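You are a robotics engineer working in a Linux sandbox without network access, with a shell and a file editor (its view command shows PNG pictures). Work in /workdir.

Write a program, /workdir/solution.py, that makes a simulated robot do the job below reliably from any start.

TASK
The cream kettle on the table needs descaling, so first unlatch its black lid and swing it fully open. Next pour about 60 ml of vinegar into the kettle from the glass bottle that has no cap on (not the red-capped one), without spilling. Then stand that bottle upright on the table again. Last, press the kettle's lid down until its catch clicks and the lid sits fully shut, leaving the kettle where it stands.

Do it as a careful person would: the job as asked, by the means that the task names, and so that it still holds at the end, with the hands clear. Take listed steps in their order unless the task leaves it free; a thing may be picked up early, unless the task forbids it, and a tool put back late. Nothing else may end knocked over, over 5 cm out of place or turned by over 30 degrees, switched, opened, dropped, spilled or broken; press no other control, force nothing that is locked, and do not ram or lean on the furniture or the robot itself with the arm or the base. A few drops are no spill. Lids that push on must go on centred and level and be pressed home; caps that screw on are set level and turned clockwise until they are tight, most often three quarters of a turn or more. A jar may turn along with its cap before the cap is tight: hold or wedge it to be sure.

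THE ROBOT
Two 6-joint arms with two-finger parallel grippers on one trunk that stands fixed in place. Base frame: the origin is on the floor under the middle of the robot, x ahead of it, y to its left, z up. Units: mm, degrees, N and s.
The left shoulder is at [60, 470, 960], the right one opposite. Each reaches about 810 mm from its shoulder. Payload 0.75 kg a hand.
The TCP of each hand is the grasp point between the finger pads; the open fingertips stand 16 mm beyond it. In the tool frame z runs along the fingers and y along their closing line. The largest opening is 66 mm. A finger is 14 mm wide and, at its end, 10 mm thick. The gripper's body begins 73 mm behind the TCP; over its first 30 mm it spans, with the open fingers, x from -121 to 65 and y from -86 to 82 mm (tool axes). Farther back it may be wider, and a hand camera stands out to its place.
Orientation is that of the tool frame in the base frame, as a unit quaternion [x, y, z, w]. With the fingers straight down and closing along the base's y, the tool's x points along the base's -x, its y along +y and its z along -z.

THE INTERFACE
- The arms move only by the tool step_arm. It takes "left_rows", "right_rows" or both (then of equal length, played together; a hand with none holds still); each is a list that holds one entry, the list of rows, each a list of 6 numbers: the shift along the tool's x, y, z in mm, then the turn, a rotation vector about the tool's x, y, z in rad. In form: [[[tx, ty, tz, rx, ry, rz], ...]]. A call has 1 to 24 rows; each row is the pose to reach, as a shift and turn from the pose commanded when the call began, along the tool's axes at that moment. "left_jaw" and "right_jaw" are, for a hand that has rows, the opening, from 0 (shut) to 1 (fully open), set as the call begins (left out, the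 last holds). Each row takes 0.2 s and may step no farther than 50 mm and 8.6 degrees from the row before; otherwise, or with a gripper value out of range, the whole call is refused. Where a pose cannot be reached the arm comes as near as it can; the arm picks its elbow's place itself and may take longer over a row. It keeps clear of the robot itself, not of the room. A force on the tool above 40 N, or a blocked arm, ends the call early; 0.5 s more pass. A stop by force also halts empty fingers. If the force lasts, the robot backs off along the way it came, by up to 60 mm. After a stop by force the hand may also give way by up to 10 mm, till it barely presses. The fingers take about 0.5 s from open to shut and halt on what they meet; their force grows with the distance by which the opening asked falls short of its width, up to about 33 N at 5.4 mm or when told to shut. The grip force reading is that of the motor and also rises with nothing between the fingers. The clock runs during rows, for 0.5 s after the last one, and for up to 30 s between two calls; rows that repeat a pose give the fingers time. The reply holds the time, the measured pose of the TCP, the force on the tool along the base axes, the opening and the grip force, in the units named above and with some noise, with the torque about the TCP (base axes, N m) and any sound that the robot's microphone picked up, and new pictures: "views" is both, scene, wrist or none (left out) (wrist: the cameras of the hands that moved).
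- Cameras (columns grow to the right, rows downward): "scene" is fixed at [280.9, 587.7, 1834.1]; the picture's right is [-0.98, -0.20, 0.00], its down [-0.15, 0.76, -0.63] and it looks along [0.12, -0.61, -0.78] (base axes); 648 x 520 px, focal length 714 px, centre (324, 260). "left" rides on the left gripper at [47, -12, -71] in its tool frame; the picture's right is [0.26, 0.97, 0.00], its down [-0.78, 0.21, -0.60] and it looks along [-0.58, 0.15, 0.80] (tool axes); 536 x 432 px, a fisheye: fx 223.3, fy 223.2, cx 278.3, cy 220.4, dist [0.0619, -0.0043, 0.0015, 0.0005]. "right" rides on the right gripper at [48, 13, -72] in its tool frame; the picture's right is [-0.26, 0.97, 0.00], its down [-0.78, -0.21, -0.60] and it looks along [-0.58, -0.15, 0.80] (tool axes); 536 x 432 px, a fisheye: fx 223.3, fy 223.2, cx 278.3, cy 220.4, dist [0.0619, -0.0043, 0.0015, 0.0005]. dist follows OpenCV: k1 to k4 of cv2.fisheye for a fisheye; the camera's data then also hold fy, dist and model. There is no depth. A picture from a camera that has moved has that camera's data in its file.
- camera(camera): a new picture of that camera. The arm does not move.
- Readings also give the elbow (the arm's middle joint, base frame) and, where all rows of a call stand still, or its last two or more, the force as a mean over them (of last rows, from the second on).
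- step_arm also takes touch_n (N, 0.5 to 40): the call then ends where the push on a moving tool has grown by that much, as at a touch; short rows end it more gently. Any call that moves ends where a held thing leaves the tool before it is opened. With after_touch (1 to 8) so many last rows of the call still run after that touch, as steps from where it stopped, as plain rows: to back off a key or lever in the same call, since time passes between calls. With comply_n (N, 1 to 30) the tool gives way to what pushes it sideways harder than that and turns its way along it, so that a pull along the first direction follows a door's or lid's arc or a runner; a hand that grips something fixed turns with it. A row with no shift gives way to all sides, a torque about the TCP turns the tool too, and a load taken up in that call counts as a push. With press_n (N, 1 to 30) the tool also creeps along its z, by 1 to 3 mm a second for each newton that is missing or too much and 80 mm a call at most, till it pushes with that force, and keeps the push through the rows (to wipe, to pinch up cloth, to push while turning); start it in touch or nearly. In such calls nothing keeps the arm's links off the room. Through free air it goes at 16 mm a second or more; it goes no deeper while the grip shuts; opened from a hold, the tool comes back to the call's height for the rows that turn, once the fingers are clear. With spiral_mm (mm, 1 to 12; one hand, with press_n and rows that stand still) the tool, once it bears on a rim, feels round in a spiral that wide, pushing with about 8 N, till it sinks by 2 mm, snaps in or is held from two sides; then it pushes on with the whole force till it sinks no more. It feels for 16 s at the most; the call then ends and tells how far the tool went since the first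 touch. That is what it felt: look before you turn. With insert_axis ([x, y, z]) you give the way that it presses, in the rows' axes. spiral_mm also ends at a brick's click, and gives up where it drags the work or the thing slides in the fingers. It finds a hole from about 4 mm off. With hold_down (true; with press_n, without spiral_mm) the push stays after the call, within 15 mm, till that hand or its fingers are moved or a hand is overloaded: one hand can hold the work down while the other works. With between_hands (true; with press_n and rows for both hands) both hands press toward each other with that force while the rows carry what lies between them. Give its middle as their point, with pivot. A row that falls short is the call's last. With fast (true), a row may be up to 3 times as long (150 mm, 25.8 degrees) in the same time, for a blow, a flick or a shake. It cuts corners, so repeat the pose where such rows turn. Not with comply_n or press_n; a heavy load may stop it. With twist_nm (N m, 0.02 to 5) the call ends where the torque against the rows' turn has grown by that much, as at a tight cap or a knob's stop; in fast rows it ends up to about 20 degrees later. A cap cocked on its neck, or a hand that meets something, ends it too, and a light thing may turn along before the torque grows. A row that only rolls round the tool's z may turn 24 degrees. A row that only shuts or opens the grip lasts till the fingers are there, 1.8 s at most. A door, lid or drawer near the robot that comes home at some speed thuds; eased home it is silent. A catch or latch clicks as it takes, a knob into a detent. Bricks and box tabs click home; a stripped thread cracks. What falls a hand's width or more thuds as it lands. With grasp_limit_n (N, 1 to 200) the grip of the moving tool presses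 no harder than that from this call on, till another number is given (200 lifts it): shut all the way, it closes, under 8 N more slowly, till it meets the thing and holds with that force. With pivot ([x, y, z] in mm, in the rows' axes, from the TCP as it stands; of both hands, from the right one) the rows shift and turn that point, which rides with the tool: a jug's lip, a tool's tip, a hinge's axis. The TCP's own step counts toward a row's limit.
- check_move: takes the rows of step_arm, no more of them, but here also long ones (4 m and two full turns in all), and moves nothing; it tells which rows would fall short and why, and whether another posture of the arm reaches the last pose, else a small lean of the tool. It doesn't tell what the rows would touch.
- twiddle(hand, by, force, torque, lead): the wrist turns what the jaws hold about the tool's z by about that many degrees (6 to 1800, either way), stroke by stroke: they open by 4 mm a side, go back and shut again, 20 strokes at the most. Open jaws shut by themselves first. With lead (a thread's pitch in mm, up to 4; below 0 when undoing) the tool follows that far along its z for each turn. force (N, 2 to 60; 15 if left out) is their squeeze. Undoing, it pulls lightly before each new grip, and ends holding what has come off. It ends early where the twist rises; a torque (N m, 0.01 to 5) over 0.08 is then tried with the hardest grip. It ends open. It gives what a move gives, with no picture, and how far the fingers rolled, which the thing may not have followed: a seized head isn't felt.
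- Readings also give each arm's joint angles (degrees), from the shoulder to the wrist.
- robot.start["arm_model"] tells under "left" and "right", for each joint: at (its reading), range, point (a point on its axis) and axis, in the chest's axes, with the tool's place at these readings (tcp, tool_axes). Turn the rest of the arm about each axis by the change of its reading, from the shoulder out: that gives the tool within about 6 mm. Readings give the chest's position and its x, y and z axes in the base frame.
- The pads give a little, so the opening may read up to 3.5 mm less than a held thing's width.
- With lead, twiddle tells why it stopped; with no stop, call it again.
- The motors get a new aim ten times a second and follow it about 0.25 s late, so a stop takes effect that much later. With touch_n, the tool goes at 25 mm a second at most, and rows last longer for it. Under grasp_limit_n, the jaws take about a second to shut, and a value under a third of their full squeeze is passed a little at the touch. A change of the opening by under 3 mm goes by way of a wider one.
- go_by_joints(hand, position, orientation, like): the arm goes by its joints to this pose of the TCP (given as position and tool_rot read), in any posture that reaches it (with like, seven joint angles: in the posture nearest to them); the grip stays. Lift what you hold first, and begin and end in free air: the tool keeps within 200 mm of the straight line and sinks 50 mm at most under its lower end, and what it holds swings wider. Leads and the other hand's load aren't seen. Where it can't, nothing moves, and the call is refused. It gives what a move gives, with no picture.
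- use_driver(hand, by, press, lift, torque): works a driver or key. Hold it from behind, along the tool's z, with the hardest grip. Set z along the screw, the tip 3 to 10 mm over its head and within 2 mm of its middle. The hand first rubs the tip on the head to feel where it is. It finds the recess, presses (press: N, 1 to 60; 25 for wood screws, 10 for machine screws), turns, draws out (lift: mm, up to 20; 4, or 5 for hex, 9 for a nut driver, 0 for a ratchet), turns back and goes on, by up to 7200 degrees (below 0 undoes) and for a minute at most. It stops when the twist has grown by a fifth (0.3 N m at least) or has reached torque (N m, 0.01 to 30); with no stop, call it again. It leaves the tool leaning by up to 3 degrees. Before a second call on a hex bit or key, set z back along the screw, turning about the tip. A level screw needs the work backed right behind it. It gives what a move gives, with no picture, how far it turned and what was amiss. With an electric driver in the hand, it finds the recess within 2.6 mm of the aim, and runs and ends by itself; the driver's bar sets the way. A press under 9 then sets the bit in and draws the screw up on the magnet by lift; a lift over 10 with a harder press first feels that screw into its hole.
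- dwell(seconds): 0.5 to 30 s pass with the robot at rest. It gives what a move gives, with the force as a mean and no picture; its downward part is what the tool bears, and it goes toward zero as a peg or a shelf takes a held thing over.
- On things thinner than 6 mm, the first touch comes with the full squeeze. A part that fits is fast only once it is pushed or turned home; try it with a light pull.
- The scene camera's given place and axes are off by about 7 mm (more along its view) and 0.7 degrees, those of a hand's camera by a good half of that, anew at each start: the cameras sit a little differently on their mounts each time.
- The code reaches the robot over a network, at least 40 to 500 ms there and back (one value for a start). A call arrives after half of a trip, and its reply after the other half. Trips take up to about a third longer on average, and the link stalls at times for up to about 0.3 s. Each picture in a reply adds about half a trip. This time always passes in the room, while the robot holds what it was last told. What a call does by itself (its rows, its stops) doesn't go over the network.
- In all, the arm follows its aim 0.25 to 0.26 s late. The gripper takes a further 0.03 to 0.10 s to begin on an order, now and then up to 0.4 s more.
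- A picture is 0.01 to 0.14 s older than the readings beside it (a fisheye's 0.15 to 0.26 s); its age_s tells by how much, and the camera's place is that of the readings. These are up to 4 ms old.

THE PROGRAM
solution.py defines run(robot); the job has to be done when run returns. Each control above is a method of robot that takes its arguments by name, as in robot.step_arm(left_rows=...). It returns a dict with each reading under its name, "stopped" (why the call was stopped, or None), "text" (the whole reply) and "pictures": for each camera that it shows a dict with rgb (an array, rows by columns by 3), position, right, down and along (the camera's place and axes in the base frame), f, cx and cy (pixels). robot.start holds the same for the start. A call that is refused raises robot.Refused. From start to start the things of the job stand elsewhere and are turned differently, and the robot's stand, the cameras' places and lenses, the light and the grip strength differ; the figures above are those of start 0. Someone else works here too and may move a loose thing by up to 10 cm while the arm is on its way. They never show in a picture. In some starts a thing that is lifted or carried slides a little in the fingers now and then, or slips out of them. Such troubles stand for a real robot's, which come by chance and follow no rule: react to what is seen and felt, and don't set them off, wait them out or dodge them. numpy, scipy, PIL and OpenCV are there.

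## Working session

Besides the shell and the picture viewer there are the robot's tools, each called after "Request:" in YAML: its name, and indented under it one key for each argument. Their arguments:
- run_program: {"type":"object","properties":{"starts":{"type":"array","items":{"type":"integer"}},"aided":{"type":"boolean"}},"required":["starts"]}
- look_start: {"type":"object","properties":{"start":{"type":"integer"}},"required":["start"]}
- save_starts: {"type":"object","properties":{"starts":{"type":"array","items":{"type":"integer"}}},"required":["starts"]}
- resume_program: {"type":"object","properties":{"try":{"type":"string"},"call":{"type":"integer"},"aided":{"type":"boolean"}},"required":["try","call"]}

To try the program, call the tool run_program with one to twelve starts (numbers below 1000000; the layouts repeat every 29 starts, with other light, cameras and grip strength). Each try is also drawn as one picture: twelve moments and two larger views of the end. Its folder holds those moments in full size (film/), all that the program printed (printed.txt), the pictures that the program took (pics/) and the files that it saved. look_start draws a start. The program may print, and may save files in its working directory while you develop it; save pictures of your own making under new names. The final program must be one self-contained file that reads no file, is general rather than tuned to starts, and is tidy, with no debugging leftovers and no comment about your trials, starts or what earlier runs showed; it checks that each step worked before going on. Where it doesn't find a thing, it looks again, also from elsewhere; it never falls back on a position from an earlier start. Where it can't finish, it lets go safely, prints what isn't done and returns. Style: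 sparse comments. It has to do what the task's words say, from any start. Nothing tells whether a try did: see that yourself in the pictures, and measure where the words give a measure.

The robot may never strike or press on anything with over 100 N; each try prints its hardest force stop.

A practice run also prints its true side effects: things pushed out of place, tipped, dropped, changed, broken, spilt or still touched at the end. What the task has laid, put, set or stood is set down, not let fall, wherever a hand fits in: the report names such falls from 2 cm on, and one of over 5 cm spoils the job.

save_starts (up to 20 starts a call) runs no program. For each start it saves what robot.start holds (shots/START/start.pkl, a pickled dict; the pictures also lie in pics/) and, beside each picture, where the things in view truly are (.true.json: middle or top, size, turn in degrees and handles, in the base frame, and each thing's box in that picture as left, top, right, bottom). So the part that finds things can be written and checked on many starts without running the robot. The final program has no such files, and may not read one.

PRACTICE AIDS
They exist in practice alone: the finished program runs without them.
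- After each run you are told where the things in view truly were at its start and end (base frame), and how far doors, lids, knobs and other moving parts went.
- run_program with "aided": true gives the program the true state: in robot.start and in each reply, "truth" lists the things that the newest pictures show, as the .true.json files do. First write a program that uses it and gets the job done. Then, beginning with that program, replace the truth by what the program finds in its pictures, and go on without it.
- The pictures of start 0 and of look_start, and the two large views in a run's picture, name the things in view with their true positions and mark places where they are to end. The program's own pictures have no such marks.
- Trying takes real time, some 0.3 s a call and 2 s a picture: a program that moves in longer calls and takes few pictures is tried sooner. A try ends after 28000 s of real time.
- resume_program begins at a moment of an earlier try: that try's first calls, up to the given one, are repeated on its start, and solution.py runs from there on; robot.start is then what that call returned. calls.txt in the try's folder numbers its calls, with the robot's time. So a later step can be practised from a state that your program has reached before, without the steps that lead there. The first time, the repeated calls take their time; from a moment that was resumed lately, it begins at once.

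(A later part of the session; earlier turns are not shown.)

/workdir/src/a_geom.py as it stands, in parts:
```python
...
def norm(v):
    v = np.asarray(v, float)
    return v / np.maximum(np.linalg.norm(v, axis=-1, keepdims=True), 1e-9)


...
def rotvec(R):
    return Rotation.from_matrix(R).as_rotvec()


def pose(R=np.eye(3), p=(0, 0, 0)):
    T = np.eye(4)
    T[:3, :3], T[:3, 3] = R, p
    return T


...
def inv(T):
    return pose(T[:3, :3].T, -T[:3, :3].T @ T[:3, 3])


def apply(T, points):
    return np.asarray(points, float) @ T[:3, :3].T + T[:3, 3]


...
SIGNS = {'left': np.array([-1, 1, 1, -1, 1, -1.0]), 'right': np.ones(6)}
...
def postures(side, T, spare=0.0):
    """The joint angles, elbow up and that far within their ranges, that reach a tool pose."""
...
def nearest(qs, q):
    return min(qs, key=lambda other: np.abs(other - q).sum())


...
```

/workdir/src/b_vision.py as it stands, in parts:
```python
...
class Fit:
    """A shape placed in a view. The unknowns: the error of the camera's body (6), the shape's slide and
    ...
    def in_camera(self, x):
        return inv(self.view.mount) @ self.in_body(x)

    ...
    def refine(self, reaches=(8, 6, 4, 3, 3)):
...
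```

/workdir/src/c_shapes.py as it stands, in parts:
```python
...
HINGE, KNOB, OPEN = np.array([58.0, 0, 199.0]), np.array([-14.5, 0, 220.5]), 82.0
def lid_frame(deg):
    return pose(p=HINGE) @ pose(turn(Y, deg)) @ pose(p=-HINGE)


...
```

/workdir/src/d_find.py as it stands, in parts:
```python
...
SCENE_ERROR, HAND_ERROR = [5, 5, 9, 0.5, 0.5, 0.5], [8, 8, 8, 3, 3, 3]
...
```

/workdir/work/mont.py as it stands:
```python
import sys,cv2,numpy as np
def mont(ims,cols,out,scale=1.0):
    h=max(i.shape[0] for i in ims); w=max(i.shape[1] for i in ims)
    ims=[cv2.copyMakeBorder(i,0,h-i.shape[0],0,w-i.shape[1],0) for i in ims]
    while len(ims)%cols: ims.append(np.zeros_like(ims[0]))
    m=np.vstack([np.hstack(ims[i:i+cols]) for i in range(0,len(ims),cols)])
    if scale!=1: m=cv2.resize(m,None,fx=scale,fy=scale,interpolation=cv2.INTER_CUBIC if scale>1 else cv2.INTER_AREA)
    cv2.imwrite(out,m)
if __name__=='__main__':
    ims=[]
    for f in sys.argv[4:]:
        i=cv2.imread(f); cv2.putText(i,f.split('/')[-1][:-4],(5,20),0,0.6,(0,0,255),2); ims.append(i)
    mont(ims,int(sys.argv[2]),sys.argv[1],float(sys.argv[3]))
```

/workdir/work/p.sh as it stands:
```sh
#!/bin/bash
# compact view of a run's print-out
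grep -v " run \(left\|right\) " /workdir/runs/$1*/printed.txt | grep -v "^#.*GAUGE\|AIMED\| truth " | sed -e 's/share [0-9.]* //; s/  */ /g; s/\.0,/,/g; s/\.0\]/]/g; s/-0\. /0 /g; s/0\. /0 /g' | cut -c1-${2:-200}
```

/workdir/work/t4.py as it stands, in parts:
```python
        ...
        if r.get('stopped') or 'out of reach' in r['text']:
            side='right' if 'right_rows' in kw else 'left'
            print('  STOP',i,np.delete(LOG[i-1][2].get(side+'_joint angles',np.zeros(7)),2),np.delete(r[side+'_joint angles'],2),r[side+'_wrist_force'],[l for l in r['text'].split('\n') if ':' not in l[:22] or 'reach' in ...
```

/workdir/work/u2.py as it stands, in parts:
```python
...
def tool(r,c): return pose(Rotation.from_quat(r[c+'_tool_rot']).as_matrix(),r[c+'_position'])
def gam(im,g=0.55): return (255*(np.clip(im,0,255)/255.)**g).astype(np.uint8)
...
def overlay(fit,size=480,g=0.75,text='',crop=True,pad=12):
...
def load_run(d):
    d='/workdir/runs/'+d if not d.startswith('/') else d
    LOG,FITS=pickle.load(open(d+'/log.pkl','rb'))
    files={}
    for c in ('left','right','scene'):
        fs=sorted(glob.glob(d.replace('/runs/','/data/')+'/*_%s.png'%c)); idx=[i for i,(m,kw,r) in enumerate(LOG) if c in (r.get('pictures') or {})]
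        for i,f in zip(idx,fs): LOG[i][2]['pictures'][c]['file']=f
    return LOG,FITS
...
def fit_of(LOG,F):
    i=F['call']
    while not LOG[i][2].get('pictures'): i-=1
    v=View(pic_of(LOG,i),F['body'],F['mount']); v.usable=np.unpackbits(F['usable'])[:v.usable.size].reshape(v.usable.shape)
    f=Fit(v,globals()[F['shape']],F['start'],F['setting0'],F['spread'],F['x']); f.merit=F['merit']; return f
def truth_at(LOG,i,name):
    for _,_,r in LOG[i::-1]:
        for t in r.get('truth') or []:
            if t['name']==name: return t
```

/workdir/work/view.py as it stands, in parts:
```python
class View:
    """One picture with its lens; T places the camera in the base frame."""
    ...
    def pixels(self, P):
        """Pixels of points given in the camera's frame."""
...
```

```bash
cd /workdir; cat > work/v1.py <<'E'
from u2 import *
ims=[]
for s in (1,10,4,5):
    LOG,FITS=load_run('015_start%d'%s)
    F=[F for F in FITS if F['tag']=='final'][-1]; f=fit_of(LOG,F)
    out=[]
    for lv in range(25,85,5):
        g=Fit(f.view,Bottle,f.place,lv,SCENE_ERROR+[3,3,0,2]).refine((3,2,2)); out.append('%.0f:%.2f'%(g.setting,g.merit))
    print(s,' '.join(out))
    uv=f.view.pixels(apply(f.in_camera(f.x),[[0,0,90]]))[0].astype(int)
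    im=gam(f.view.rgb[uv[1]-55:uv[1]+55,uv[0]-45:uv[0]+45,::-1],0.8); ims.append(cv2.resize(im,None,fx=4,fy=4,interpolation=cv2.INTER_CUBIC))
    G=[F for F in FITS if F['tag']=='gauge']
    row=[overlay(fit_of(LOG,F),360) for F in (G[0],G[-1])]
    row=[cv2.copyMakeBorder(r,0,360-r.shape[0],0,360-r.shape[1],0) for r in row]
    ims[-1]=np.vstack([ims[-1]]+row)
cv2.imwrite('/workdir/work/v1.jpg',np.hstack(ims))
E
cd work; python v1.py; ./p.sh 015_start4 210 | head -120
```

```text
1 24:0.48 30:0.46 35:0.47 40:0.47 45:0.48 53:0.59 55:0.60 57:0.59 65:0.48 70:0.48 75:0.48 81:0.52
10 25:0.60 30:0.61 37:0.72 40:0.75 43:0.72 50:0.63 55:0.64 60:0.62 66:0.66 69:0.67 75:0.64 81:0.66
4 25:0.58 30:0.57 35:0.58 42:0.67 44:0.69 47:0.68 55:0.60 60:0.60 65:0.59 70:0.60 76:0.62 80:0.64
5 25:0.51 32:0.57 36:0.63 38:0.63 45:0.51 50:0.51 55:0.50 60:0.50 65:0.51 70:0.52 75:0.51 82:0.55
#1 0s STEP locate
#2 0s FIT locate Kettle merit 0.61 support 107 x [ 0 -1.6 -5.5 -0.3 -0.1 0.1 0.1 0.1 0 0 ] setting -0.0 lid -0.0 [404, 49, 918] 72.0 0 [366, -197, 911] 0
#2 0s FIT locate Bottle merit 0.78 support 89 x [ 0.5 0.4 0.7 0 0 0.1 0.6 -1.3 0 -0.8] setting 81.2 lid -0.0 [404, 49, 918] 72.0 0 [366, -197, 911] 0
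#2 0s STEP open_lid
#2 0s lid plan 5.611431519980598 left (210, 70, 180)
#5 28s FIT sight Kettle merit 0.47 support 31 x [ 0.2 -0.8 7. 2.3 0.8 -0.2 -5.1 8.3 -1.1 0 ] setting 0.0 lid -0.0 [404, 49, 918] 72.0 0 [366, -197, 911] 0
#7 31s FIT track Kettle merit 0.44 support 28 x [ 0.7 2.3 0.4 -0.2 0.2 0 0 0 0 0 ] setting 0.0 lid -0.0 [404, 49, 918] 72.0 0 [366, -197, 911] 0
#11 36s FIT track Kettle merit 0.43 support 26 x [ 0.6 1.9 0 0.1 0 0.1 0 0 0 0 ] setting 0.0 lid -0.0 [404, 49, 918] 72.0 0 [366, -197, 911] 0
#14 40s FIT track Kettle merit 0.37 support 21 x [ 1.2 3. 1.2 0.6 -0.5 0.3 0 0 0 0 ] setting 0.0 lid -0.0 [404, 49, 918] 72.0 0 [366, -197, 911] 0
#18 45s FIT track Kettle merit 0.40 support 21 x [-0.7 -0.1 1.6 0.5 -0.4 0.4 0 0 0 0 ] setting 0.0 lid 0.7 [404, 49, 918] 72.0 0 [366, -197, 911] 0
#21 50s FIT track Kettle merit 0.42 support 23 x [-1.3 -0.1 3.3 0.3 -1.3 0.1 0 0 0 2.7] setting 14.8 lid 11.9 [403, 48, 918] 71.0 0 [366, -197, 911] 0
#24 54s FIT track Kettle merit 0.36 support 19 x [-2.8 -2.2 3.5 0.1 0.4 -1.3 0 0 0 -0.5] setting 26.5 lid 21.0 [401, 47, 918] 68.0 1 [366, -197, 911] 0
#27 58s FIT track Kettle merit 0.27 support 17 x [-2.6 -2.1 4.1 -0.4 0.7 -0.7 0 0 0 -0.3] setting 38.3 lid 30.5 [399, 47, 919] 67.0 1 [366, -197, 911] 0
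#30 62s FIT track Kettle merit 0.20 support 14 x [-1.6 -0.1 4.2 -0.4 0.6 -0.1 0 0 0 0.6] setting 51.0 lid 40.5 [397, 48, 920] 66.0 2 [366, -197, 911] 0
#33 66s FIT track Kettle merit 0.16 support 12 x [-1.9 2. 2.7 -0.7 0 -0.5 0 0 0 0.8] setting 64.0 lid 50.0 [397, 49, 921] 66.0 3 [366, -197, 911] 0
#36 71s FIT track Kettle merit 0.16 support 12 x [-2. 0.9 3.3 -0.3 0.7 0.3 0 0 0 0 ] setting 76.2 lid 58.6 [396, 50, 921] 65.0 4 [366, -197, 911] 0
#39 77s HEARD ['heard: click']
#42 79s FIT after Kettle merit 0.17 support 26 x [-11.2 9.1 -1. -2.8 -4.1 -2.7 0 0 0 5.1] setting 5.1 lid -0.0 [400, 46, 918] 67.0 0 [366, -197, 911] 0
Trouble: the lid did not stay open
#42 79s STEP recover
#44 90s STEP locate
#45 90s FIT locate Kettle merit 0.60 support 103 x [ 0.4 -1.7 -5.1 -0.2 -0.1 0.1 0.3 -0.1 0 0 ] setting -0.0 lid -0.0 [400, 46, 918] 67.0 0 [366, -197, 911] 0
#45 90s FIT locate Bottle merit 0.78 support 89 x [ 0.5 0.4 0.7 0 0 0.1 0.5 -1.3 0 -0.8] setting 81.2 lid -0.0 [400, 46, 918] 67.0 0 [366, -197, 911] 0
#45 90s STEP open_lid
#45 90s lid plan 5.465500055642719 left (210, 70, 180)
#48 125s FIT sight Kettle merit 0.46 support 31 x [ 0.1 -0.8 7.4 1.8 0.7 -0.4 -4.4 8.4 -1.1 0 ] setting 0.0 lid -0.0 [400, 46, 918] 67.0 0 [366, -197, 911] 0
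#50 128s FIT track Kettle merit 0.44 support 27 x [ 0.7 1.5 0.4 -0.1 0.1 0.2 0 0 0 0 ] setting 0.0 lid -0.0 [400, 46, 918] 67.0 0 [366, -197, 911] 0
#56 135s FIT track Kettle merit 0.43 support 26 x [ 1.3 2.1 0.3 0.3 -0.2 0 0 0 0 0 ] setting 0.0 lid -0.0 [400, 46, 918] 67.0 0 [366, -197, 911] 0
#61 141s FIT track Kettle merit 0.37 support 21 x [ 1.4 3. 1.5 0.4 -0.6 0.4 0 0 0 0 ] setting 0.0 lid -0.0 [400, 46, 918] 67.0 0 [366, -197, 911] 0
#64 145s FIT track Kettle merit 0.39 support 21 x [-0.2 -0.6 1. 0.4 -0.5 0.4 0 0 0 0 ] setting 0.0 lid 0.8 [399, 46, 918] 67.0 0 [366, -197, 911] 0
#67 150s FIT track Kettle merit 0.38 support 21 x [-2.4 -0.2 3.6 0.3 -0.8 -0.2 0 0 0 1.2] setting 13.4 lid 11.4 [399, 45, 918] 66.0 0 [366, -197, 911] 0
#70 154s FIT track Kettle merit 0.34 support 18 x [-1.3 -2.6 2.6 -0.1 0.4 -1. 0 0 0 -0.8] setting 24.7 lid 18.3 [396, 45, 918] 63.0 1 [366, -197, 911] 0
#73 158s FIT track Kettle merit 0.24 support 15 x [-2.5 -2.1 4.7 -0.3 0.7 -0.8 0 0 0 -0.1] setting 36.7 lid 27.8 [394, 45, 919] 61.0 2 [366, -197, 911] 0
#76 163s FIT track Kettle merit 0.20 support 14 x [-1. 0.3 4.4 -0.6 0.3 -0.3 0 0 0 0.9] setting 49.8 lid 37.9 [393, 46, 920] 61.0 3 [366, -197, 911] 0
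#79 167s FIT track Kettle merit 0.16 support 12 x [-1.2 1.4 4. -0.6 0.4 -0.4 0 0 0 0.2] setting 62.1 lid 46.2 [392, 48, 921] 60.0 3 [366, -197, 911] 0
#82 171s FIT track Kettle merit 0.14 support 11 x [-0.3 1.1 5.6 -0.4 0.9 0.1 0 0 0 0.8] setting 75.1 lid 52.5 [392, 51, 922] 60.0 5 [366, -197, 911] 0
#85 177s HEARD ['heard: click']
#88 180s FIT after Kettle merit 0.24 support 34 x [-12.3 8. -0.8 -1.9 -4. -2.4 0 0 0 5.2] setting 5.2 lid -0.0 [393, 42, 918] 59.0 0 [366, -197, 911] 0
Trouble: the lid did not stay open
#88 180s STEP recover
#90 190s STEP locate
#91 190s FIT locate Kettle merit 0.60 support 102 x [ 0.2 -1.8 -7. -0.1 -0.1 0.1 0.1 -0.1 0 0 ] setting -0.0 lid -0.0 [393, 42, 918] 59.0 0 [366, -197, 911] 0
#91 190s FIT locate Bottle merit 0.78 support 89 x [ 0.5 0.4 0.8 0 0 0.1 0.5 -1.3 0 -0.8] setting 81.2 lid -0.0 [393, 42, 918] 59.0 0 [366, -197, 911] 0
#91 190s STEP open_lid
#91 190s lid plan 5.307111948382191 left (210, 70, 180)
#94 223s FIT sight Kettle merit 0.45 support 31 x [ 0.1 -1.1 8.2 1.4 0.2 -0.6 -4.3 10.1 -1.1 0 ] setting 0.0 lid -0.0 [393, 42, 918] 59.0 0 [366, -197, 911] 0
#96 226s FIT track Kettle merit 0.44 support 28 x [ 1.1 1.2 0.6 0 0 0 0 0 0 0 ] setting 0.0 lid -0.0 [393, 42, 918] 59.0 0 [366, -197, 911] 0
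#102 234s FIT track Kettle merit 0.42 support 25 x [ 1.4 2.5 0.5 0.1 -0.3 0.3 0 0 0 0 ] setting 0.0 lid -0.0 [393, 42, 918] 59.0 0 [366, -197, 911] 0
#104 236s FIT track Kettle merit 0.38 support 21 x [ 1.7 2.6 1.1 0.4 -0.7 0.4 0 0 0 0 ] setting 0.0 lid -0.0 [393, 42, 918] 59.0 0 [366, -197, 911] 0
#108 242s FIT track Kettle merit 0.39 support 21 x [ 0.1 -0.3 1.4 0.4 -0.6 0.3 0 0 0 0 ] setting 0.0 lid 0.1 [393, 42, 918] 59.0 0 [366, -197, 911] 0
#111 246s FIT track Kettle merit 0.38 support 21 x [-1.1 -1.2 4.6 0.4 -1.2 -0.3 0 0 0 3.1] setting 15.3 lid 11.9 [392, 42, 918] 57.0 0 [366, -197, 911] 0
#114 250s FIT track Kettle merit 0.33 support 18 x [-1.6 -2.4 4. -0.2 0.6 -1.4 0 0 0 -0.7] setting 26.7 lid 20.0 [389, 42, 919] 55.0 1 [366, -197, 911] 0
#117 254s FIT track Kettle merit 0.27 support 16 x [-2. -2.1 5.1 -0.6 0.7 -1. 0 0 0 -0.4] setting 38.4 lid 29.5 [388, 43, 920] 54.0 2 [366, -197, 911] 0
#120 258s FIT track Kettle merit 0.20 support 14 x [-0.3 0.5 4.3 -0.4 0.5 -0.1 0 0 0 0.8] setting 51.3 lid 39.1 [387, 44, 921] 53.0 3 [366, -197, 911] 0
#123 263s FIT track Kettle merit 0.15 support 12 x [-3.1 0.8 4.2 -0.3 0.6 -0.4 0 0 0 0.3] setting 63.7 lid 50.9 [387, 45, 921] 53.0 4 [366, -197, 911] 0
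#126 267s FIT track Kettle merit 0.21 support 16 x [-3.9 -0.4 4.2 -0.3 0.7 -0.6 0 0 0 -0.3] setting 75.5 lid 62.0 [386, 46, 921] 53.0 4 [366, -197, 911] 0
#132 277s FIT after Kettle merit 0.25 support 32 x [-10.8 7.8 0.3 -1.5 -3.6 -1.4 0 0 0 6.1] setting 88.1 lid 82.0 [389, 41, 918] 55.0 0 [366, -197, 911] 0
#134 287s STEP take_bottle
#136 291s FIT sight Bottle merit 0.62 support 71 x [-3.3 3.5 -7. -3. 0.7 2.1 -7.4 13.8 0 0 ] setting 82.0 lid 82.0 [389, 41, 918] 55.0 0 [366, -197, 911] 0
#139 302s FIT track Bottle merit 0.45 support 38 x [ 6.3 -16.1 -15.1 3.6 1.4 -0.9 0 0 0 0 ] setting 82.0 lid 82.0 [389, 41, 918] 55.0 0 [366, -197, 911] 0
#141 304s FIT track Bottle merit 0.45 support 37 x [ 2.6 1.9 -3.9 -0.4 -0.1 0.6 0 0 0 0 ] setting 82.0 lid 82.0 [389, 41, 918] 55.0 0 [366, -197, 911] 0
#143 306s FIT track Bottle merit 0.48 support 37 x [ 1.1 2.3 0.2 -0.2 -0.6 0.4 0 0 0 0 ] setting 82.0 lid 82.0 [389, 41, 918] 55.0 0 [366, -197, 911] 0
#146 309s FIT track Bottle merit 0.46 support 34 x [-0.7 2.3 1.3 0.1 -0.5 -0.1 0 0 0 0 ] setting 82.0 lid 82.0 [389, 41, 918] 55.0 0 [366, -197, 911] 0
#149 312s FIT track Bottle merit 0.44 support 31 x [ 0.1 -0.5 -0.1 0 -0.1 0.1 0 0 0 0 ] setting 82.0 lid 82.0 [389, 41, 918] 55.0 0 [366, -197, 912] 0
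#151 316s FIT load Bottle merit 0.49 support 35 x [-0.7 -0.3 0.4 0 0.1 -0.3 0 0 0 0 ] setting -1.0 lid 82.0 [389, 41, 918] 55.0 0 [363, -198, 975] 1
#151 316s slid 0.9 0.3
#151 316s STEP gauge
#153 327s FIT load Bottle merit 0.45 support 33 x [ 4.1 -0.7 0.4 0 -1.7 -0.3 0 0 0 0 ] setting -1.0 lid 82.0 [389, 41, 918] 55.0 0 [397, -158, 1089] 5
#153 327s slid 4.3 1.7
#153 327s FIT load Bottle merit 0.46 support 34 x [ 0.2 0 0 0 -0.1 0 0 0 0 0 ] setting -1.0 lid 82.0 [389, 41, 918] 55.0 0 [397, -158, 1089] 5
#153 327s slid 0.2 0.1
#155 334s FIT load Bottle merit 0.45 support 33 x [-0.3 0 0.1 0 0 0 0 0 0 0 ] setting -1.0 lid 82.0 [389, 41, 918] 55.0 0 [401, -158, 1084] 6
#155 334s slid 0.3 0.0
#158 343s level steps 0.105 0.021 0.27
#158 343s FIT gauge Bottle merit 0.58 support 47 x [ 8.9 -7.2 -14.7 -3.9 -3.8 0 0 0 0 0 ] setting 84.4 lid 82.0 [389, 41, 918] 55.0 0 [401, -159, 1082] 6
#158 343s STEP pour
#158 343s pour plan (270, 90, 240) [ 35. 16. 100 -56. -28. 49.] 1.3480400394486978
#160 353s FIT sight Kettle merit 0.51 support 88 x [-5.8 7.4 -5.2 -6.5 3.2 1.8 8. 18.9 -3.2 0 ] setting 82.0 lid 82.0 [389, 41, 918] 55.0 0 [401, -159, 1080] 6
#160 353s pour plan (270, 90, 240) [ 37. 17. 98. -48. -23. 43.] 1.3439527485861453
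#162 361s FIT sight Kettle merit 0.53 support 91 x [-0.2 8.3 -6.5 -6.9 2.8 2.1 3.2 3. -0.8 0 ] setting 82.0 lid 82.0 [389, 41, 918] 55.0 0 [401, -159, 1079] 6
#164 365s FIT load Bottle merit 0.43 support 32 x [-1.8 0.1 -0.7 0 -0.1 0.1 0 0 0 0 ] setting -1.0 lid 82.0 [389, 41, 918] 55.0 0 [504, -71, 1090] 6
#164 365s slid 2.0 0.2
#165 365s FIT aim Kettle merit 0.54 support 90 x [-0.5 -0.4 -0.6 0 0 0.1 0 0 0 0 ] setting 82.0 lid 82.0 [389, 41, 918] 55.0 0 [504, -71, 1090] 6
#165 365s FIT aim Bottle merit 0.42 support 34 x [-4.2 -1.8 -8.1 -3. 2.9 0 0 0 0 0 ] setting -1.0 lid 82.0 [389, 41, 918] 55.0 0 [504, -71, 1090] 6
#165 365s AIM tilt 4.1 true (6, 189, 5.5, [504, -71, 1090])
#165 365s aim moves 17.5 4.1
#169 373s FIT load Bottle merit 0.42 support 30 x [-2.9 0.6 -0.8 0.1 1.1 -0.6 0 0 0 0 ] setting -1.0 lid 82.0 [389, 41, 918] 55.0 0 [483, -62, 1069] 52
#169 373s slid 3.1 1.3
#170 373s FIT aim Kettle merit 0.54 support 88 x [-0.1 0 1. 0.2 0 0 0 0 0 0 ] setting 82.0 lid 82.0 [389, 41, 918] 55.0 0 [482, -62, 1068] 52
#170 373s FIT aim Bottle merit 0.58 support 50 x [-2.1 5.7 5.4 -1. -1.4 0 0 0 0 0 ] setting -1.0 lid 82.0 [389, 41, 918] 55.0 0 [482, -62, 1068] 52
#170 373s AIM tilt 53.5 true (52, 177, 52.15, [482, -62, 1068])
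#170 373s aim moves 7.6 1.7
#173 379s FIT load Bottle merit 0.46 support 33 x [-5.3 -0.5 -1.1 -0.1 1.1 0.5 0 0 0 0 ] setting -1.0 lid 82.0 [389, 41, 918] 55.0 0 [471, -53, 1059] 76
#173 379s slid 5.5 1.2
#173 379s FIT load Bottle merit 0.46 support 32 x [-2.4 0 -0.2 0 0.7 0.3 0 0 0 0 ] setting -1.0 lid 82.0 [389, 41, 918] 55.0 0 [471, -53, 1059] 76
#173 379s slid 2.4 0.7
#174 379s FIT aim Kettle merit 0.54 support 88 x [-0.2 -0.4 0.2 0.1 0.1 0.1 0 0 0 0 ] setting 82.0 lid 82.0 [389, 41, 918] 55.0 0 [471, -53, 1059] 76
#174 379s FIT aim Bottle merit 0.56 support 48 x [ 0.3 0.8 -0.2 -0.4 -3. 0 0 0 0 0 ] setting -1.0 lid 82.0 [389, 41, 918] 55.0 0 [471, -53, 1059] 76
#174 379s AIM tilt 76.3 true (76, 124, 75.95, [471, -53, 1059])
#174 379s aim moves 4.3 3.0
#176 386s POURING 83.95 read 83.95 true (84, 102, 83.55, [468, -50, 1060])
#179 397s STEP gauge
#181 404s FIT load Bottle merit 0.45 support 33 x [ 2.7 0.3 0.4 0 -1.2 -0.1 0 0 0 0 ] setting -1.0 lid 81.9 [389, 41, 918] 55.0 0 [401, -160, 1090] 5
#181 404s slid 2.8 1.2
#183 408s level steps 0.09 0.014 0.27
#183 408s FIT gauge Bottle merit 0.61 support 50 x [ 3.2 -4.8 -15.4 -6.2 -5.2 0 0 0 0 0 ] setting 81.5 lid 81.9 [389, 41, 918] 55.0 0 [400, -160, 1088] 5
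#183 408s STEP pour
#185 413s FIT sight Kettle merit 0.54 support 91 x [ 0.9 7.6 -5.4 -6.8 2.5 2.3 0.2 0.1 -0.1 0 ] setting 82.0 lid 81.9 [389, 41, 918] 55.0 0 [400, -160, 1087] 5
#187 417s FIT load Bottle merit 0.43 support 31 x [-1.5 0.6 0.8 0.1 0.6 -0.4 0 0 0 0 ] setting -1.0 lid 81.9 [389, 41, 918] 55.0 0 [504, -71, 1092] 6
#187 417s slid 1.8 0.7
#188 417s FIT aim Kettle merit 0.54 support 90 x [-0.3 0.5 -1. -0.1 0.1 -0.2 0 0 0 0 ] setting 82.0 lid 81.9 [389, 41, 918] 55.0 0 [504, -70, 1092] 6
#188 417s FIT aim Bottle merit 0.45 support 36 x [-3.2 -4.9 -4.7 -1.7 -0.7 0 0 0 0 0 ] setting -1.0 lid 81.9 [389, 41, 918] 55.0 0 [504, -70, 1092] 6
#188 417s AIM tilt 6.6 true (6, 189, 5.5, [504, -70, 1092])
#188 417s aim moves 12.6 1.8
#194 428s FIT load Bottle merit 0.44 support 32 x [-0.9 -0.2 -2.2 0 -1.1 -0.3 0 0 0 0 ] setting -1.0 lid 81.9 [389, 41, 918] 55.0 0 [469, -49, 1060] 77
#194 428s slid 2.3 1.1
#195 428s FIT aim Kettle merit 0.53 support 86 x [0 0.1 -0.8 -0.1 0 -0.1 0 0 0 0 ] setting 82.0 lid 81.9 [389, 41, 918] 55.0 0 [469, -49, 1060] 77
#195 428s FIT aim Bottle merit 0.53 support 45 x [-1.3 -1.4 0.4 -0.5 -2. 0 0 0 0 0 ] setting -1.0 lid 81.9 [389, 41, 918] 55.0 0 [469, -49, 1060] 77
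#195 428s AIM tilt 76.1 true (77, 122, 76.65, [469, -49, 1060])
#195 428s aim moves 3.9 2.1
```

View /workdir/work/v1.jpg

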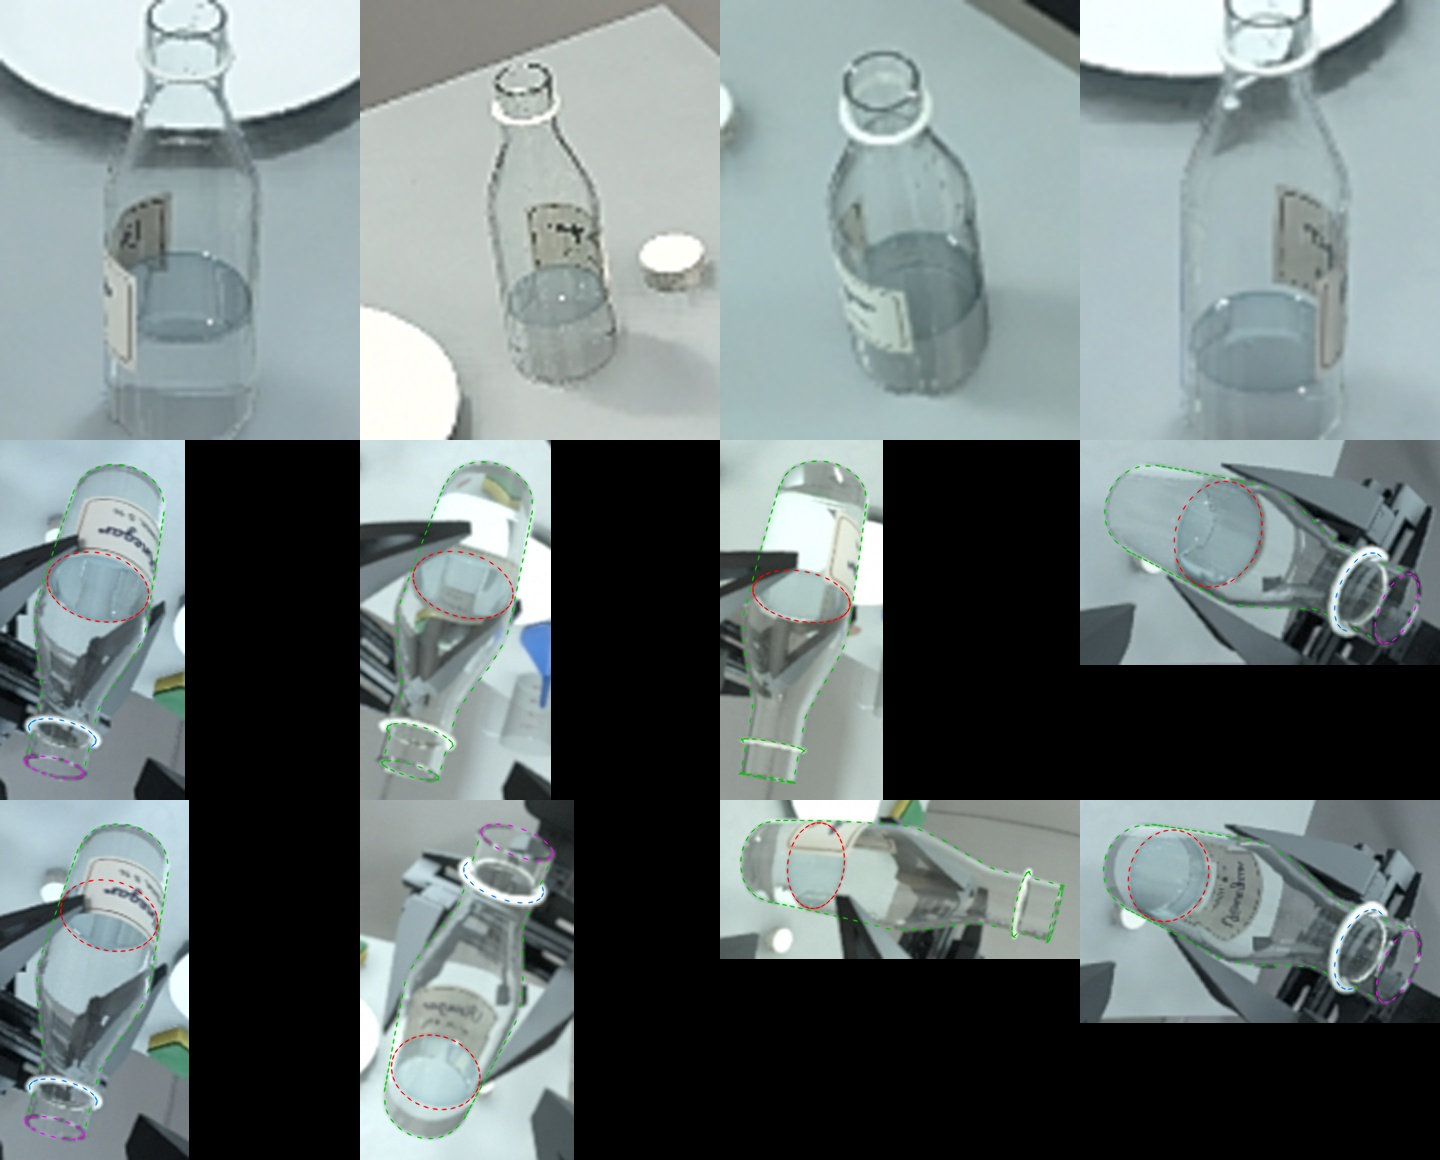

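```bash
cd /workdir/work; cat > v2.py <<'E'
from u2 import *
LOG,FITS=load_run('015_start4')
for i in (18,36):
    print(truth_at(LOG,i,'kettle lid')); print(truth_at(LOG,i,'kettle'))
print([t['name'] for t in LOG[0][2]['truth']])
ims=[overlay(fit_of(LOG,F),400,crop=False,text='%d %.0f/%.0f'%(F['call'],F['setting0']+F['x'][9],truth_at(LOG,F['call'],'kettle lid')['now'])) for F in FITS if 13<=F['call']<=42]
ims+= [ims[0]*0]*(-len(ims)%3)
cv2.imwrite('v2.jpg',np.vstack([np.hstack(ims[i:i+3]) for i in range(0,len(ims),3)]))
E
python v2.py
```

```text
{'name': 'kettle lid', 'centre': [394.0, 22.0, 1026.0], 'handles': [[391.0, 10.0, 1051.0]], 'moves': 'turns', 'axis': [-0.95, 0.32, 0.0], 'pivot': [413.0, 77.0, 1019.0], 'now': 6.9, 'shut_open': [0.0, 82.0]}
{'name': 'kettle', 'centre': [404.0, 48.0, 918.0], 'size': [219.0, 156.0, 196.0], 'yaw': 72.0, 'tilt': 0, 'foot_top_z': [820.0, 1016.0], 'handles': [[433.0, 137.0, 933.0]]}
{'name': 'kettle lid', 'centre': [392.0, 65.0, 1074.0], 'handles': [[398.0, 79.0, 1098.0]], 'moves': 'turns', 'axis': [-0.91, 0.41, -0.06], 'pivot': [405.0, 84.0, 1021.0], 'now': 64.8, 'shut_open': [0.0, 82.0]}
{'name': 'kettle', 'centre': [396.0, 51.0, 921.0], 'size': [219.0, 156.0, 196.0], 'yaw': 66.0, 'tilt': 4, 'foot_top_z': [815.0, 1028.0], 'handles': [[434.0, 137.0, 933.0]]}
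['kettle lid', 'vinegar bottle', 'kettle', 'work table', 'lid']
```

View /workdir/work/v2.jpg

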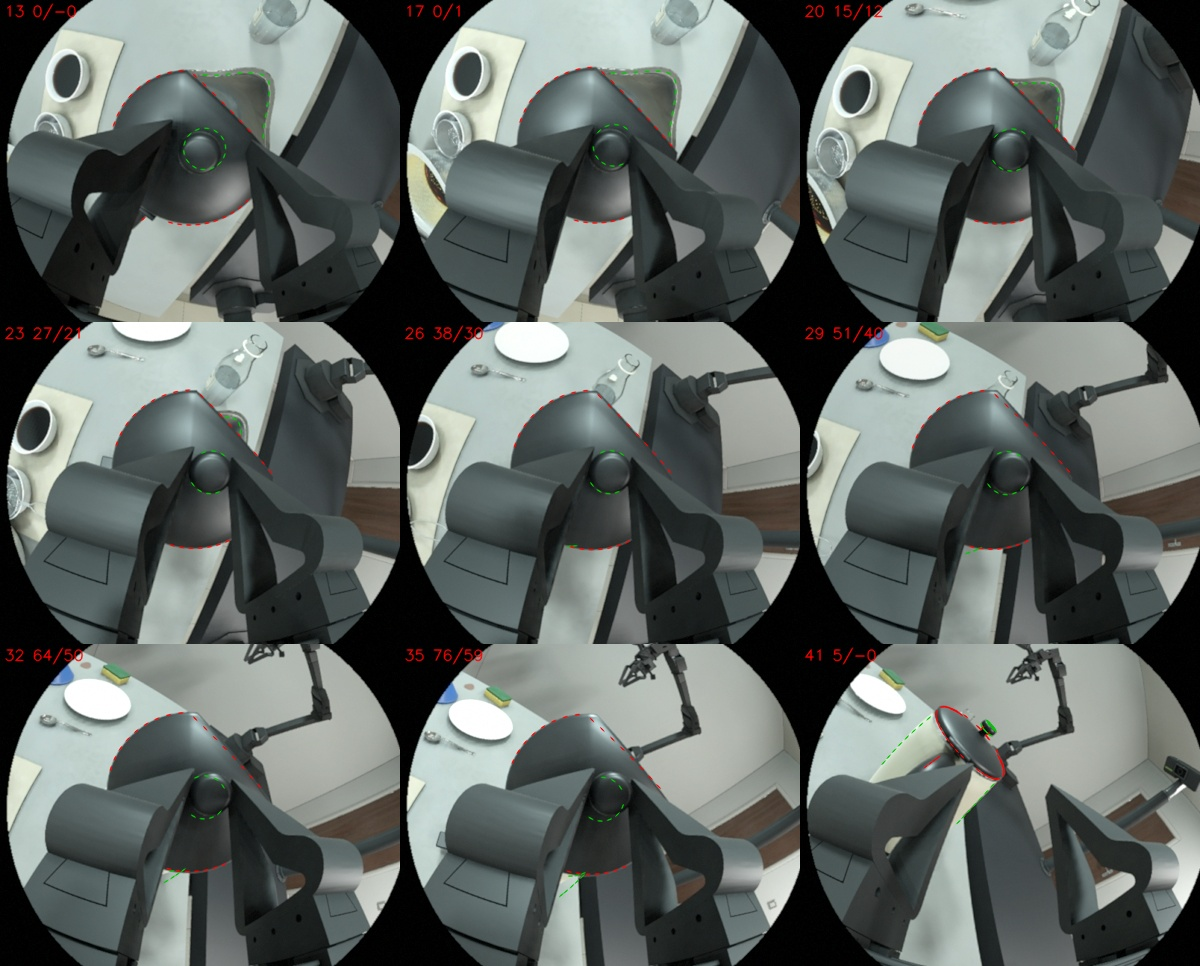

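```bash
cd /workdir/work; cat > k1.py <<'E'
from u2 import *
from scipy.optimize import least_squares
def lidpose(t):
    """true frame of lid: pivot, axis, knob"""
    y=norm(t['axis']); pv=np.array(t['pivot']); k=np.array(t['handles'][0])-pv; k-=y*(k@y)
    m=np.array([-13.8-58,0,219.5-199]); 
    A=np.column_stack([norm(k),y,np.cross(norm(k),y)]); B=np.column_stack([norm(m),Y,np.cross(norm(m),Y)])
    return pose(A@B.T,pv)@pose(p=-HINGE)
def data(run):
    LOG,FITS=load_run(run); out=[]
    for F in FITS:
        if not F.get('fisheye') or F['tag'] not in('sight','track','after') or F['merit']<0.14: continue
        i=F['call']; side=list(LOG[i][2]['pictures'])[0]; j=i
        while side+'_position' not in LOG[j][2]: j-=1
        r=LOG[j][2]; at=tool(r,side); q=np.delete(r[side+'_joint angles'],2)*SIGNS[side]; q=nearest(postures(side,at,-3)+[q+.5],q)
        v=View.__new__(View); v.body=F['body']; v.mount=F['mount']
        f=Fit(v,None,F['start'],F['setting0'],F['spread'],F['x'])
        if F['shape']=='Kettle':
            t=truth_at(LOG,i,'kettle lid'); T=lidpose(t)@inv(f.held@lid_frame(f.setting))
            out.append((side,i,F['tag'],q,at,T,r[side+'_opening'],t['now'],F['merit']))
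    return out
if __name__=='__main__':
  for run in sys.argv[1:]:
    print(run)
    for side,i,tag,q,at,T,op,now,m in data(run):
        print(side[0],i,tag,'op %.0f lid %.0f m %.2f'%(op,now,m),'q',q.round().astype(int),'dp',(T-at)[:3,3].round().astype(int),'dR base',np.degrees(rotvec(T[:3,:3]@at[:3,:3].T)).round(1),'tool',np.degrees(rotvec(at[:3,:3].T@T[:3,:3])).round(1))
E
python k1.py 015_start5 015_start10
```

```text
015_start5
l 4 sight op 48 lid -0 m 0.44 q [-68 -10 108  47  58 108] dp [-2 -7  0] dR base [ 1.5 -2.7  0.8] tool [2.  2.3 1.1]
l 7 track op 48 lid -0 m 0.43 q [-63  -8 109  45  52 110] dp [-1 -6  0] dR base [ 1.5 -2.5  0.7] tool [1.8 2.  1.1]
l 11 track op 48 lid -0 m 0.35 q [-61  -5 109  46  48 110] dp [ 2 -7  4] dR base [4.2 1.1 1.7] tool [ 3.8 -2.1  1.7]
l 13 track op 48 lid -0 m 0.38 q [-59  -3 112  54  41 102] dp [ 2 -6  2] dR base [3.2 1.2 2.2] tool [ 3.5 -1.9  0.8]
l 16 track op 23 lid -0 m 0.35 q [-59  -3 112  55  41 102] dp [ 1 -6  2] dR base [3.1 0.9 2.1] tool [ 3.3 -1.6  0.8]
l 19 track op 23 lid 12 m 0.43 q [-64   0 109  62  52 104] dp [-1 -7  1] dR base [ 1.4 -1.6  1.7] tool [2.5 0.9 0.4]
l 22 track op 23 lid 25 m 0.38 q [-68   4 103  64  63 111] dp [-2 -7  1] dR base [ 1.4 -3.1  1.6] tool [3.2 1.9 0.4]
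l 25 track op 23 lid 37 m 0.34 q [-71   8  99  70  71 116] dp [-3 -7  0] dR base [ 0.9 -3.4  1.4] tool [ 3.3  1.8 -0.1]
l 28 track op 23 lid 49 m 0.30 q [-74  12  97  77  78 121] dp [-2 -8 -1] dR base [ 0.9 -3.3  0.4] tool [2.9 1.9 0.2]
l 31 track op 23 lid 62 m 0.30 q [-76  17  95  84  84 125] dp [-3 -8  0] dR base [ 0.6 -3.7  1. ] tool [ 3.7  1.3 -0.2]
l 34 track op 23 lid 73 m 0.30 q [-78  21  94  91  89 131] dp [-3 -8  0] dR base [ 0.2 -3.4  0.1] tool [ 3.1  1.3 -0.4]
l 40 after op 48 lid 82 m 0.40 q [-87  27  91  95 102 137] dp [ -6 -11  -4] dR base [ 0.5 -4.1  0.4] tool [ 4.1  0.7 -0.2]
l 68 sight op 48 lid 82 m 0.54 q [ 11  -5  93 -80 109 -85] dp [-4 -4 -6] dR base [1.3 2.4 0. ] tool [-0.5 -0.9 -2.5]
l 96 sight op 48 lid 82 m 0.55 q [ 10  -5  93 -80 109 -84] dp [-5 -2 -7] dR base [1.1 2.4 0.2] tool [-0.3 -0.7 -2.5]
l 139 sight op 48 lid 82 m 0.37 q [-89  29  90  94 104 132] dp [-6 -7 -4] dR base [-0.5 -4.  -0.7] tool [ 3.5  1.8 -1.4]
l 142 track op 48 lid 82 m 0.40 q [-84  28  90  93 100 136] dp [-5 -8 -2] dR base [-0.4 -3.9 -0.5] tool [ 3.4  1.4 -1.3]
l 144 track op 48 lid 82 m 0.37 q [-82  27  89  94  97 137] dp [-5 -8 -1] dR base [-0.2 -3.7 -0.4] tool [ 3.3  1.3 -1.1]
l 146 track op 48 lid 82 m 0.34 q [-79  27  90  95  95 136] dp [-4 -7  0] dR base [-0.2 -3.1 -0.1] tool [ 2.8  0.8 -0.9]
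l 148 track op 23 lid 82 m 0.29 q [-79  26  90  95  95 136] dp [-4 -7 -1] dR base [-0.4 -4.  -0.6] tool [ 3.5  1.6 -1.4]
l 151 track op 23 lid 70 m 0.30 q [-78  23  89  88  92 132] dp [-4 -7  0] dR base [-0.1 -3.7  0. ] tool [ 3.2  1.5 -1. ]
l 154 track op 23 lid 59 m 0.28 q [-76  19  91  82  87 126] dp [-4 -7  0] dR base [ 0.3 -3.9  0.4] tool [ 3.4  1.9 -0.7]
l 157 track op 23 lid 48 m 0.28 q [-74  15  93  75  81 122] dp [-3 -7  1] dR base [ 0.7 -3.7  0.4] tool [ 3.   2.3 -0.2]
l 160 track op 23 lid 36 m 0.32 q [-72  11  95  68  75 117] dp [-2 -7  1] dR base [ 0.8 -3.2  0.2] tool [2.2 2.4 0.1]
l 163 track op 23 lid 24 m 0.36 q [-68   7  98  62  68 112] dp [-2 -7  1] dR base [ 1.4 -3.3  0.1] tool [2.2 2.7 0.9]
l 166 track op 23 lid 12 m 0.39 q [-64   3 101  55  59 108] dp [-2 -5 -2] dR base [-0.4 -5.6 -0.2] tool [ 1.1  5.6 -0.1]
l 176 after op 48 lid -0 m 0.40 q [-65  -6 102  42  62 111] dp [-2 -6 -1] dR base [ 1.3 -2.7  0.8] tool [1.7 2.5 0.7]
015_start10
r 4 sight op 48 lid -0 m 0.52 q [ 73  31  40 -24  86  47] dp [ 2 -5 -1] dR base [-0.7 -0.1  3.3] tool [-1.2  0.3 -3.1]
r 6 track op 48 lid -0 m 0.44 q [ 70  31  45 -22  84  50] dp [ 2 -4 -1] dR base [-0.7  0.1  3.2] tool [-1.   0.4 -3.1]
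r 8 track op 48 lid -0 m 0.42 q [ 68  32  46 -22  81  50] dp [ 1 -4 -1] dR base [-0.8 -0.1  3.2] tool [-0.9  0.3 -3.1]
r 11 track op 48 lid -0 m 0.34 q [ 68  34  47 -22  78  51] dp [ 2 -4 -2] dR base [-0.8 -0.1  3.2] tool [-1.   0.3 -3.2]
r 13 track op 23 lid -0 m 0.34 q [ 67  34  47 -21  79  50] dp [ 2 -4 -2] dR base [-0.7 -0.1  3.3] tool [-1.   0.3 -3.2]
r 16 track op 23 lid 11 m 0.44 q [ 64  27  56 -12  69  51] dp [ 2 -4 -1] dR base [-0.1 -0.5  3.2] tool [-1.3  0.3 -2.9]
r 19 track op 23 lid 24 m 0.46 q [59 21 65  1 59 48] dp [ 2 -4 -2] dR base [ 0.6 -0.6  3. ] tool [-1.6  0.6 -2.6]
r 22 track op 23 lid 36 m 0.52 q [53 16 72 15 52 41] dp [ 1 -3 -2] dR base [ 0.2 -1.7  2.7] tool [-0.9  0.3 -3.1]
r 25 track op 23 lid 48 m 0.47 q [48 13 80 34 46 29] dp [ 2 -3 -2] dR base [-0.4 -2.7  2.3] tool [-0.1 -0.  -3.6]
r 28 track op 23 lid 60 m 0.42 q [43 12 86 56 45 15] dp [ 2 -2 -2] dR base [-0.5 -3.   2.1] tool [ 0.2  0.3 -3.7]
r 31 track op 23 lid 72 m 0.33 q [37 13 91 76 50  1] dp [ 2 -2 -1] dR base [ 0.6 -3.4  2. ] tool [-0.6  0.8 -3.9]
r 37 after op 48 lid 82 m 0.43 q [ 25   9 103  92  66  -9] dp [ 3 -4  1] dR base [ 1.  -3.9  1.2] tool [-0.7  0.9 -4.1]
l 67 sight op 66 lid 82 m 0.37 q [-65 -21  80  -2  69  -1] dp [ -5 -12  15] dR base [-2.  0.  3.] tool [-1.8 -2.  -2.5]
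l 92 sight op 66 lid 82 m 0.38 q [-64 -21  81  -4  69   0] dp [ -6 -10  14] dR base [-1.9 -0.1  2.9] tool [-1.8 -2.  -2.2]
l 115 sight op 66 lid 82 m 0.38 q [-64 -22  81  -4  68   0] dp [-7 -9 14] dR base [-2.1 -0.3  2.8] tool [-1.7 -2.2 -2.1]
l 138 sight op 66 lid 82 m 0.37 q [-64 -21  80  -4  69   0] dp [-7 -9 14] dR base [-2.2 -0.3  3. ] tool [-1.9 -2.3 -2.2]
r 175 sight op 48 lid 82 m 0.39 q [ 21  26  92  98  90 101] dp [ 4 -2  1] dR base [ 0.9 -4.1  0.1] tool [ 0.2 -0.7 -4.2]
r 177 track op 48 lid 82 m 0.38 q [ 26  30  87 100  90 107] dp [ 3 -1  1] dR base [ 0.6 -4.1 -0.1] tool [-0.3 -1.  -4. ]
r 179 track op 48 lid 82 m 0.36 q [ 28  31  85 102  87 107] dp [ 2 -1  0] dR base [ 0.6 -3.7 -0.7] tool [-0.6 -0.4 -3.7]
r 183 track op 48 lid 82 m 0.33 q [ 31  32  83 102  86 108] dp [ 2 -1  0] dR base [ 1.  -3.1 -1. ] tool [-0.5  0.2 -3.4]
r 185 track op 22 lid 82 m 0.28 q [ 31  32  83 102  86 108] dp [ 2 -1 -1] dR base [ 1.4 -2.3 -1.4] tool [-0.3  1.  -2.8]
r 188 track op 22 lid 71 m 0.30 q [ 32  29  79  91  80 113] dp [ 2 -2  0] dR base [ 0.8 -1.9 -1.2] tool [-1.   0.9 -2. ]
r 191 track op 23 lid 59 m 0.31 q [ 34  27  75  78  75 119] dp [ 2 -2  0] dR base [ 0.9 -2.1 -0.7] tool [-0.9  0.7 -2.1]
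r 194 track op 23 lid 47 m 0.27 q [ 38  26  70  65  72 127] dp [ 3 -3 -1] dR base [ 1.2 -1.2 -0.6] tool [-0.7  1.3 -1.1]
r 197 track op 23 lid 36 m 0.33 q [ 42  27  63  51  73 135] dp [ 2 -3  0] dR base [ 1.1 -1.4  0.4] tool [-0.3  0.9 -1.6]
r 200 track op 23 lid 24 m 0.41 q [ 47  29  56  37  75 143] dp [ 2 -3 -1] dR base [ 0.9 -1.8  0.8] tool [-0.7  0.7 -1.9]
r 203 track op 23 lid 12 m 0.45 q [ 51  33  47  24  81 150] dp [ 2 -3 -1] dR base [ 0.8 -1.7  0.7] tool [-1.   0.8 -1.6]
r 213 after op 48 lid -0 m 0.51 q [ 56  35  29  13  97 155] dp [-1 -3 -1] dR base [ 0.2 -2.3  1.8] tool [-1.3  0.3 -2.6]
```

```bash
cd /workdir/work; grep -n "" ../runs/015_start5/calls.txt | sed -n 80,90p | cut -c1-150; cat > k2.py <<'E'
from u2 import *
LOG,FITS=load_run('015_start5')
for i in range(80,87): print(i,LOG[i][0],{k:(len(v[0]) if 'rows' in k else v) for k,v in LOG[i][1].items()},LOG[i][2].get('clock'))
rows=LOG[83][1]['right_rows'][0]
Ts=[pose(Rotation.from_rotvec(r[3:]).as_matrix(),r[:3]) for r in rows]
D=inv(Ts[-6])@Ts[-2]; print(repr(np.r_[D[:3,3],rotvec(D[:3,:3])].round(5)), np.degrees(np.linalg.norm(rotvec(D[:3,:3]))))
E
python k2.py
```

```text
80:80 202.0 s camera
81:81 202.9 s camera
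82:82 206.1 s step_arm
83:83 209.9 s step_arm
84:84 215.7 s dwell
85:85 217.7 s step_arm
86:86 221.7 s step_arm
87:87 232.4 s step_arm
88:88 232.7 s camera
89:89 239.4 s step_arm
90:90 244.9 s step_arm
80 camera {'camera': 'right'} None
81 camera {'camera': 'left'} None
82 step_arm {'right_rows': 2} 206.1
83 step_arm {'right_rows': 15} 209.9
84 dwell {'seconds': 5} 215.7
85 step_arm {'right_rows': 6} 217.7
86 step_arm {'right_rows': 16} 221.7
array([ 0.05743, -0.23822,  0.07098, -0.00482,  0.00899,  0.03303]) 1.9805015214283521
```

```bash
cd /workdir; cat > work/diag_pour.py <<'E'
import numpy as np, pickle
def run(robot):
    d=np.array([0.05743,-0.23822,0.07098,-0.00482,0.00899,0.03303])/2
    out=[]
    def note(k,r):
        t=[t for t in r.get('truth') or [] if t['name']=='vinegar bottle']
        print(k,r.get('clock'),r.get('right_wrist_force'),r.get('right_ft_torque'),t and (t[0]['tilt'],t[0]['foot_top_z']),[l for l in r['text'].split('\n') if 'heard' in l])
        out.append((k,dict(r)))
    for k in range(11):
        step=d*(3 if k==0 else 1)
        r=robot.step_arm(right_rows=[[list(map(float,step))]*2],views='wrist'); note(k,r)
        note(k,robot.camera(camera='left'))
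        if k%3==1: note(k,robot.camera(camera='scene'))
    pickle.dump(out,open('diag.pkl','wb'))
E
cp work/diag_pour.py solution.py
```

```text
(no output)
```

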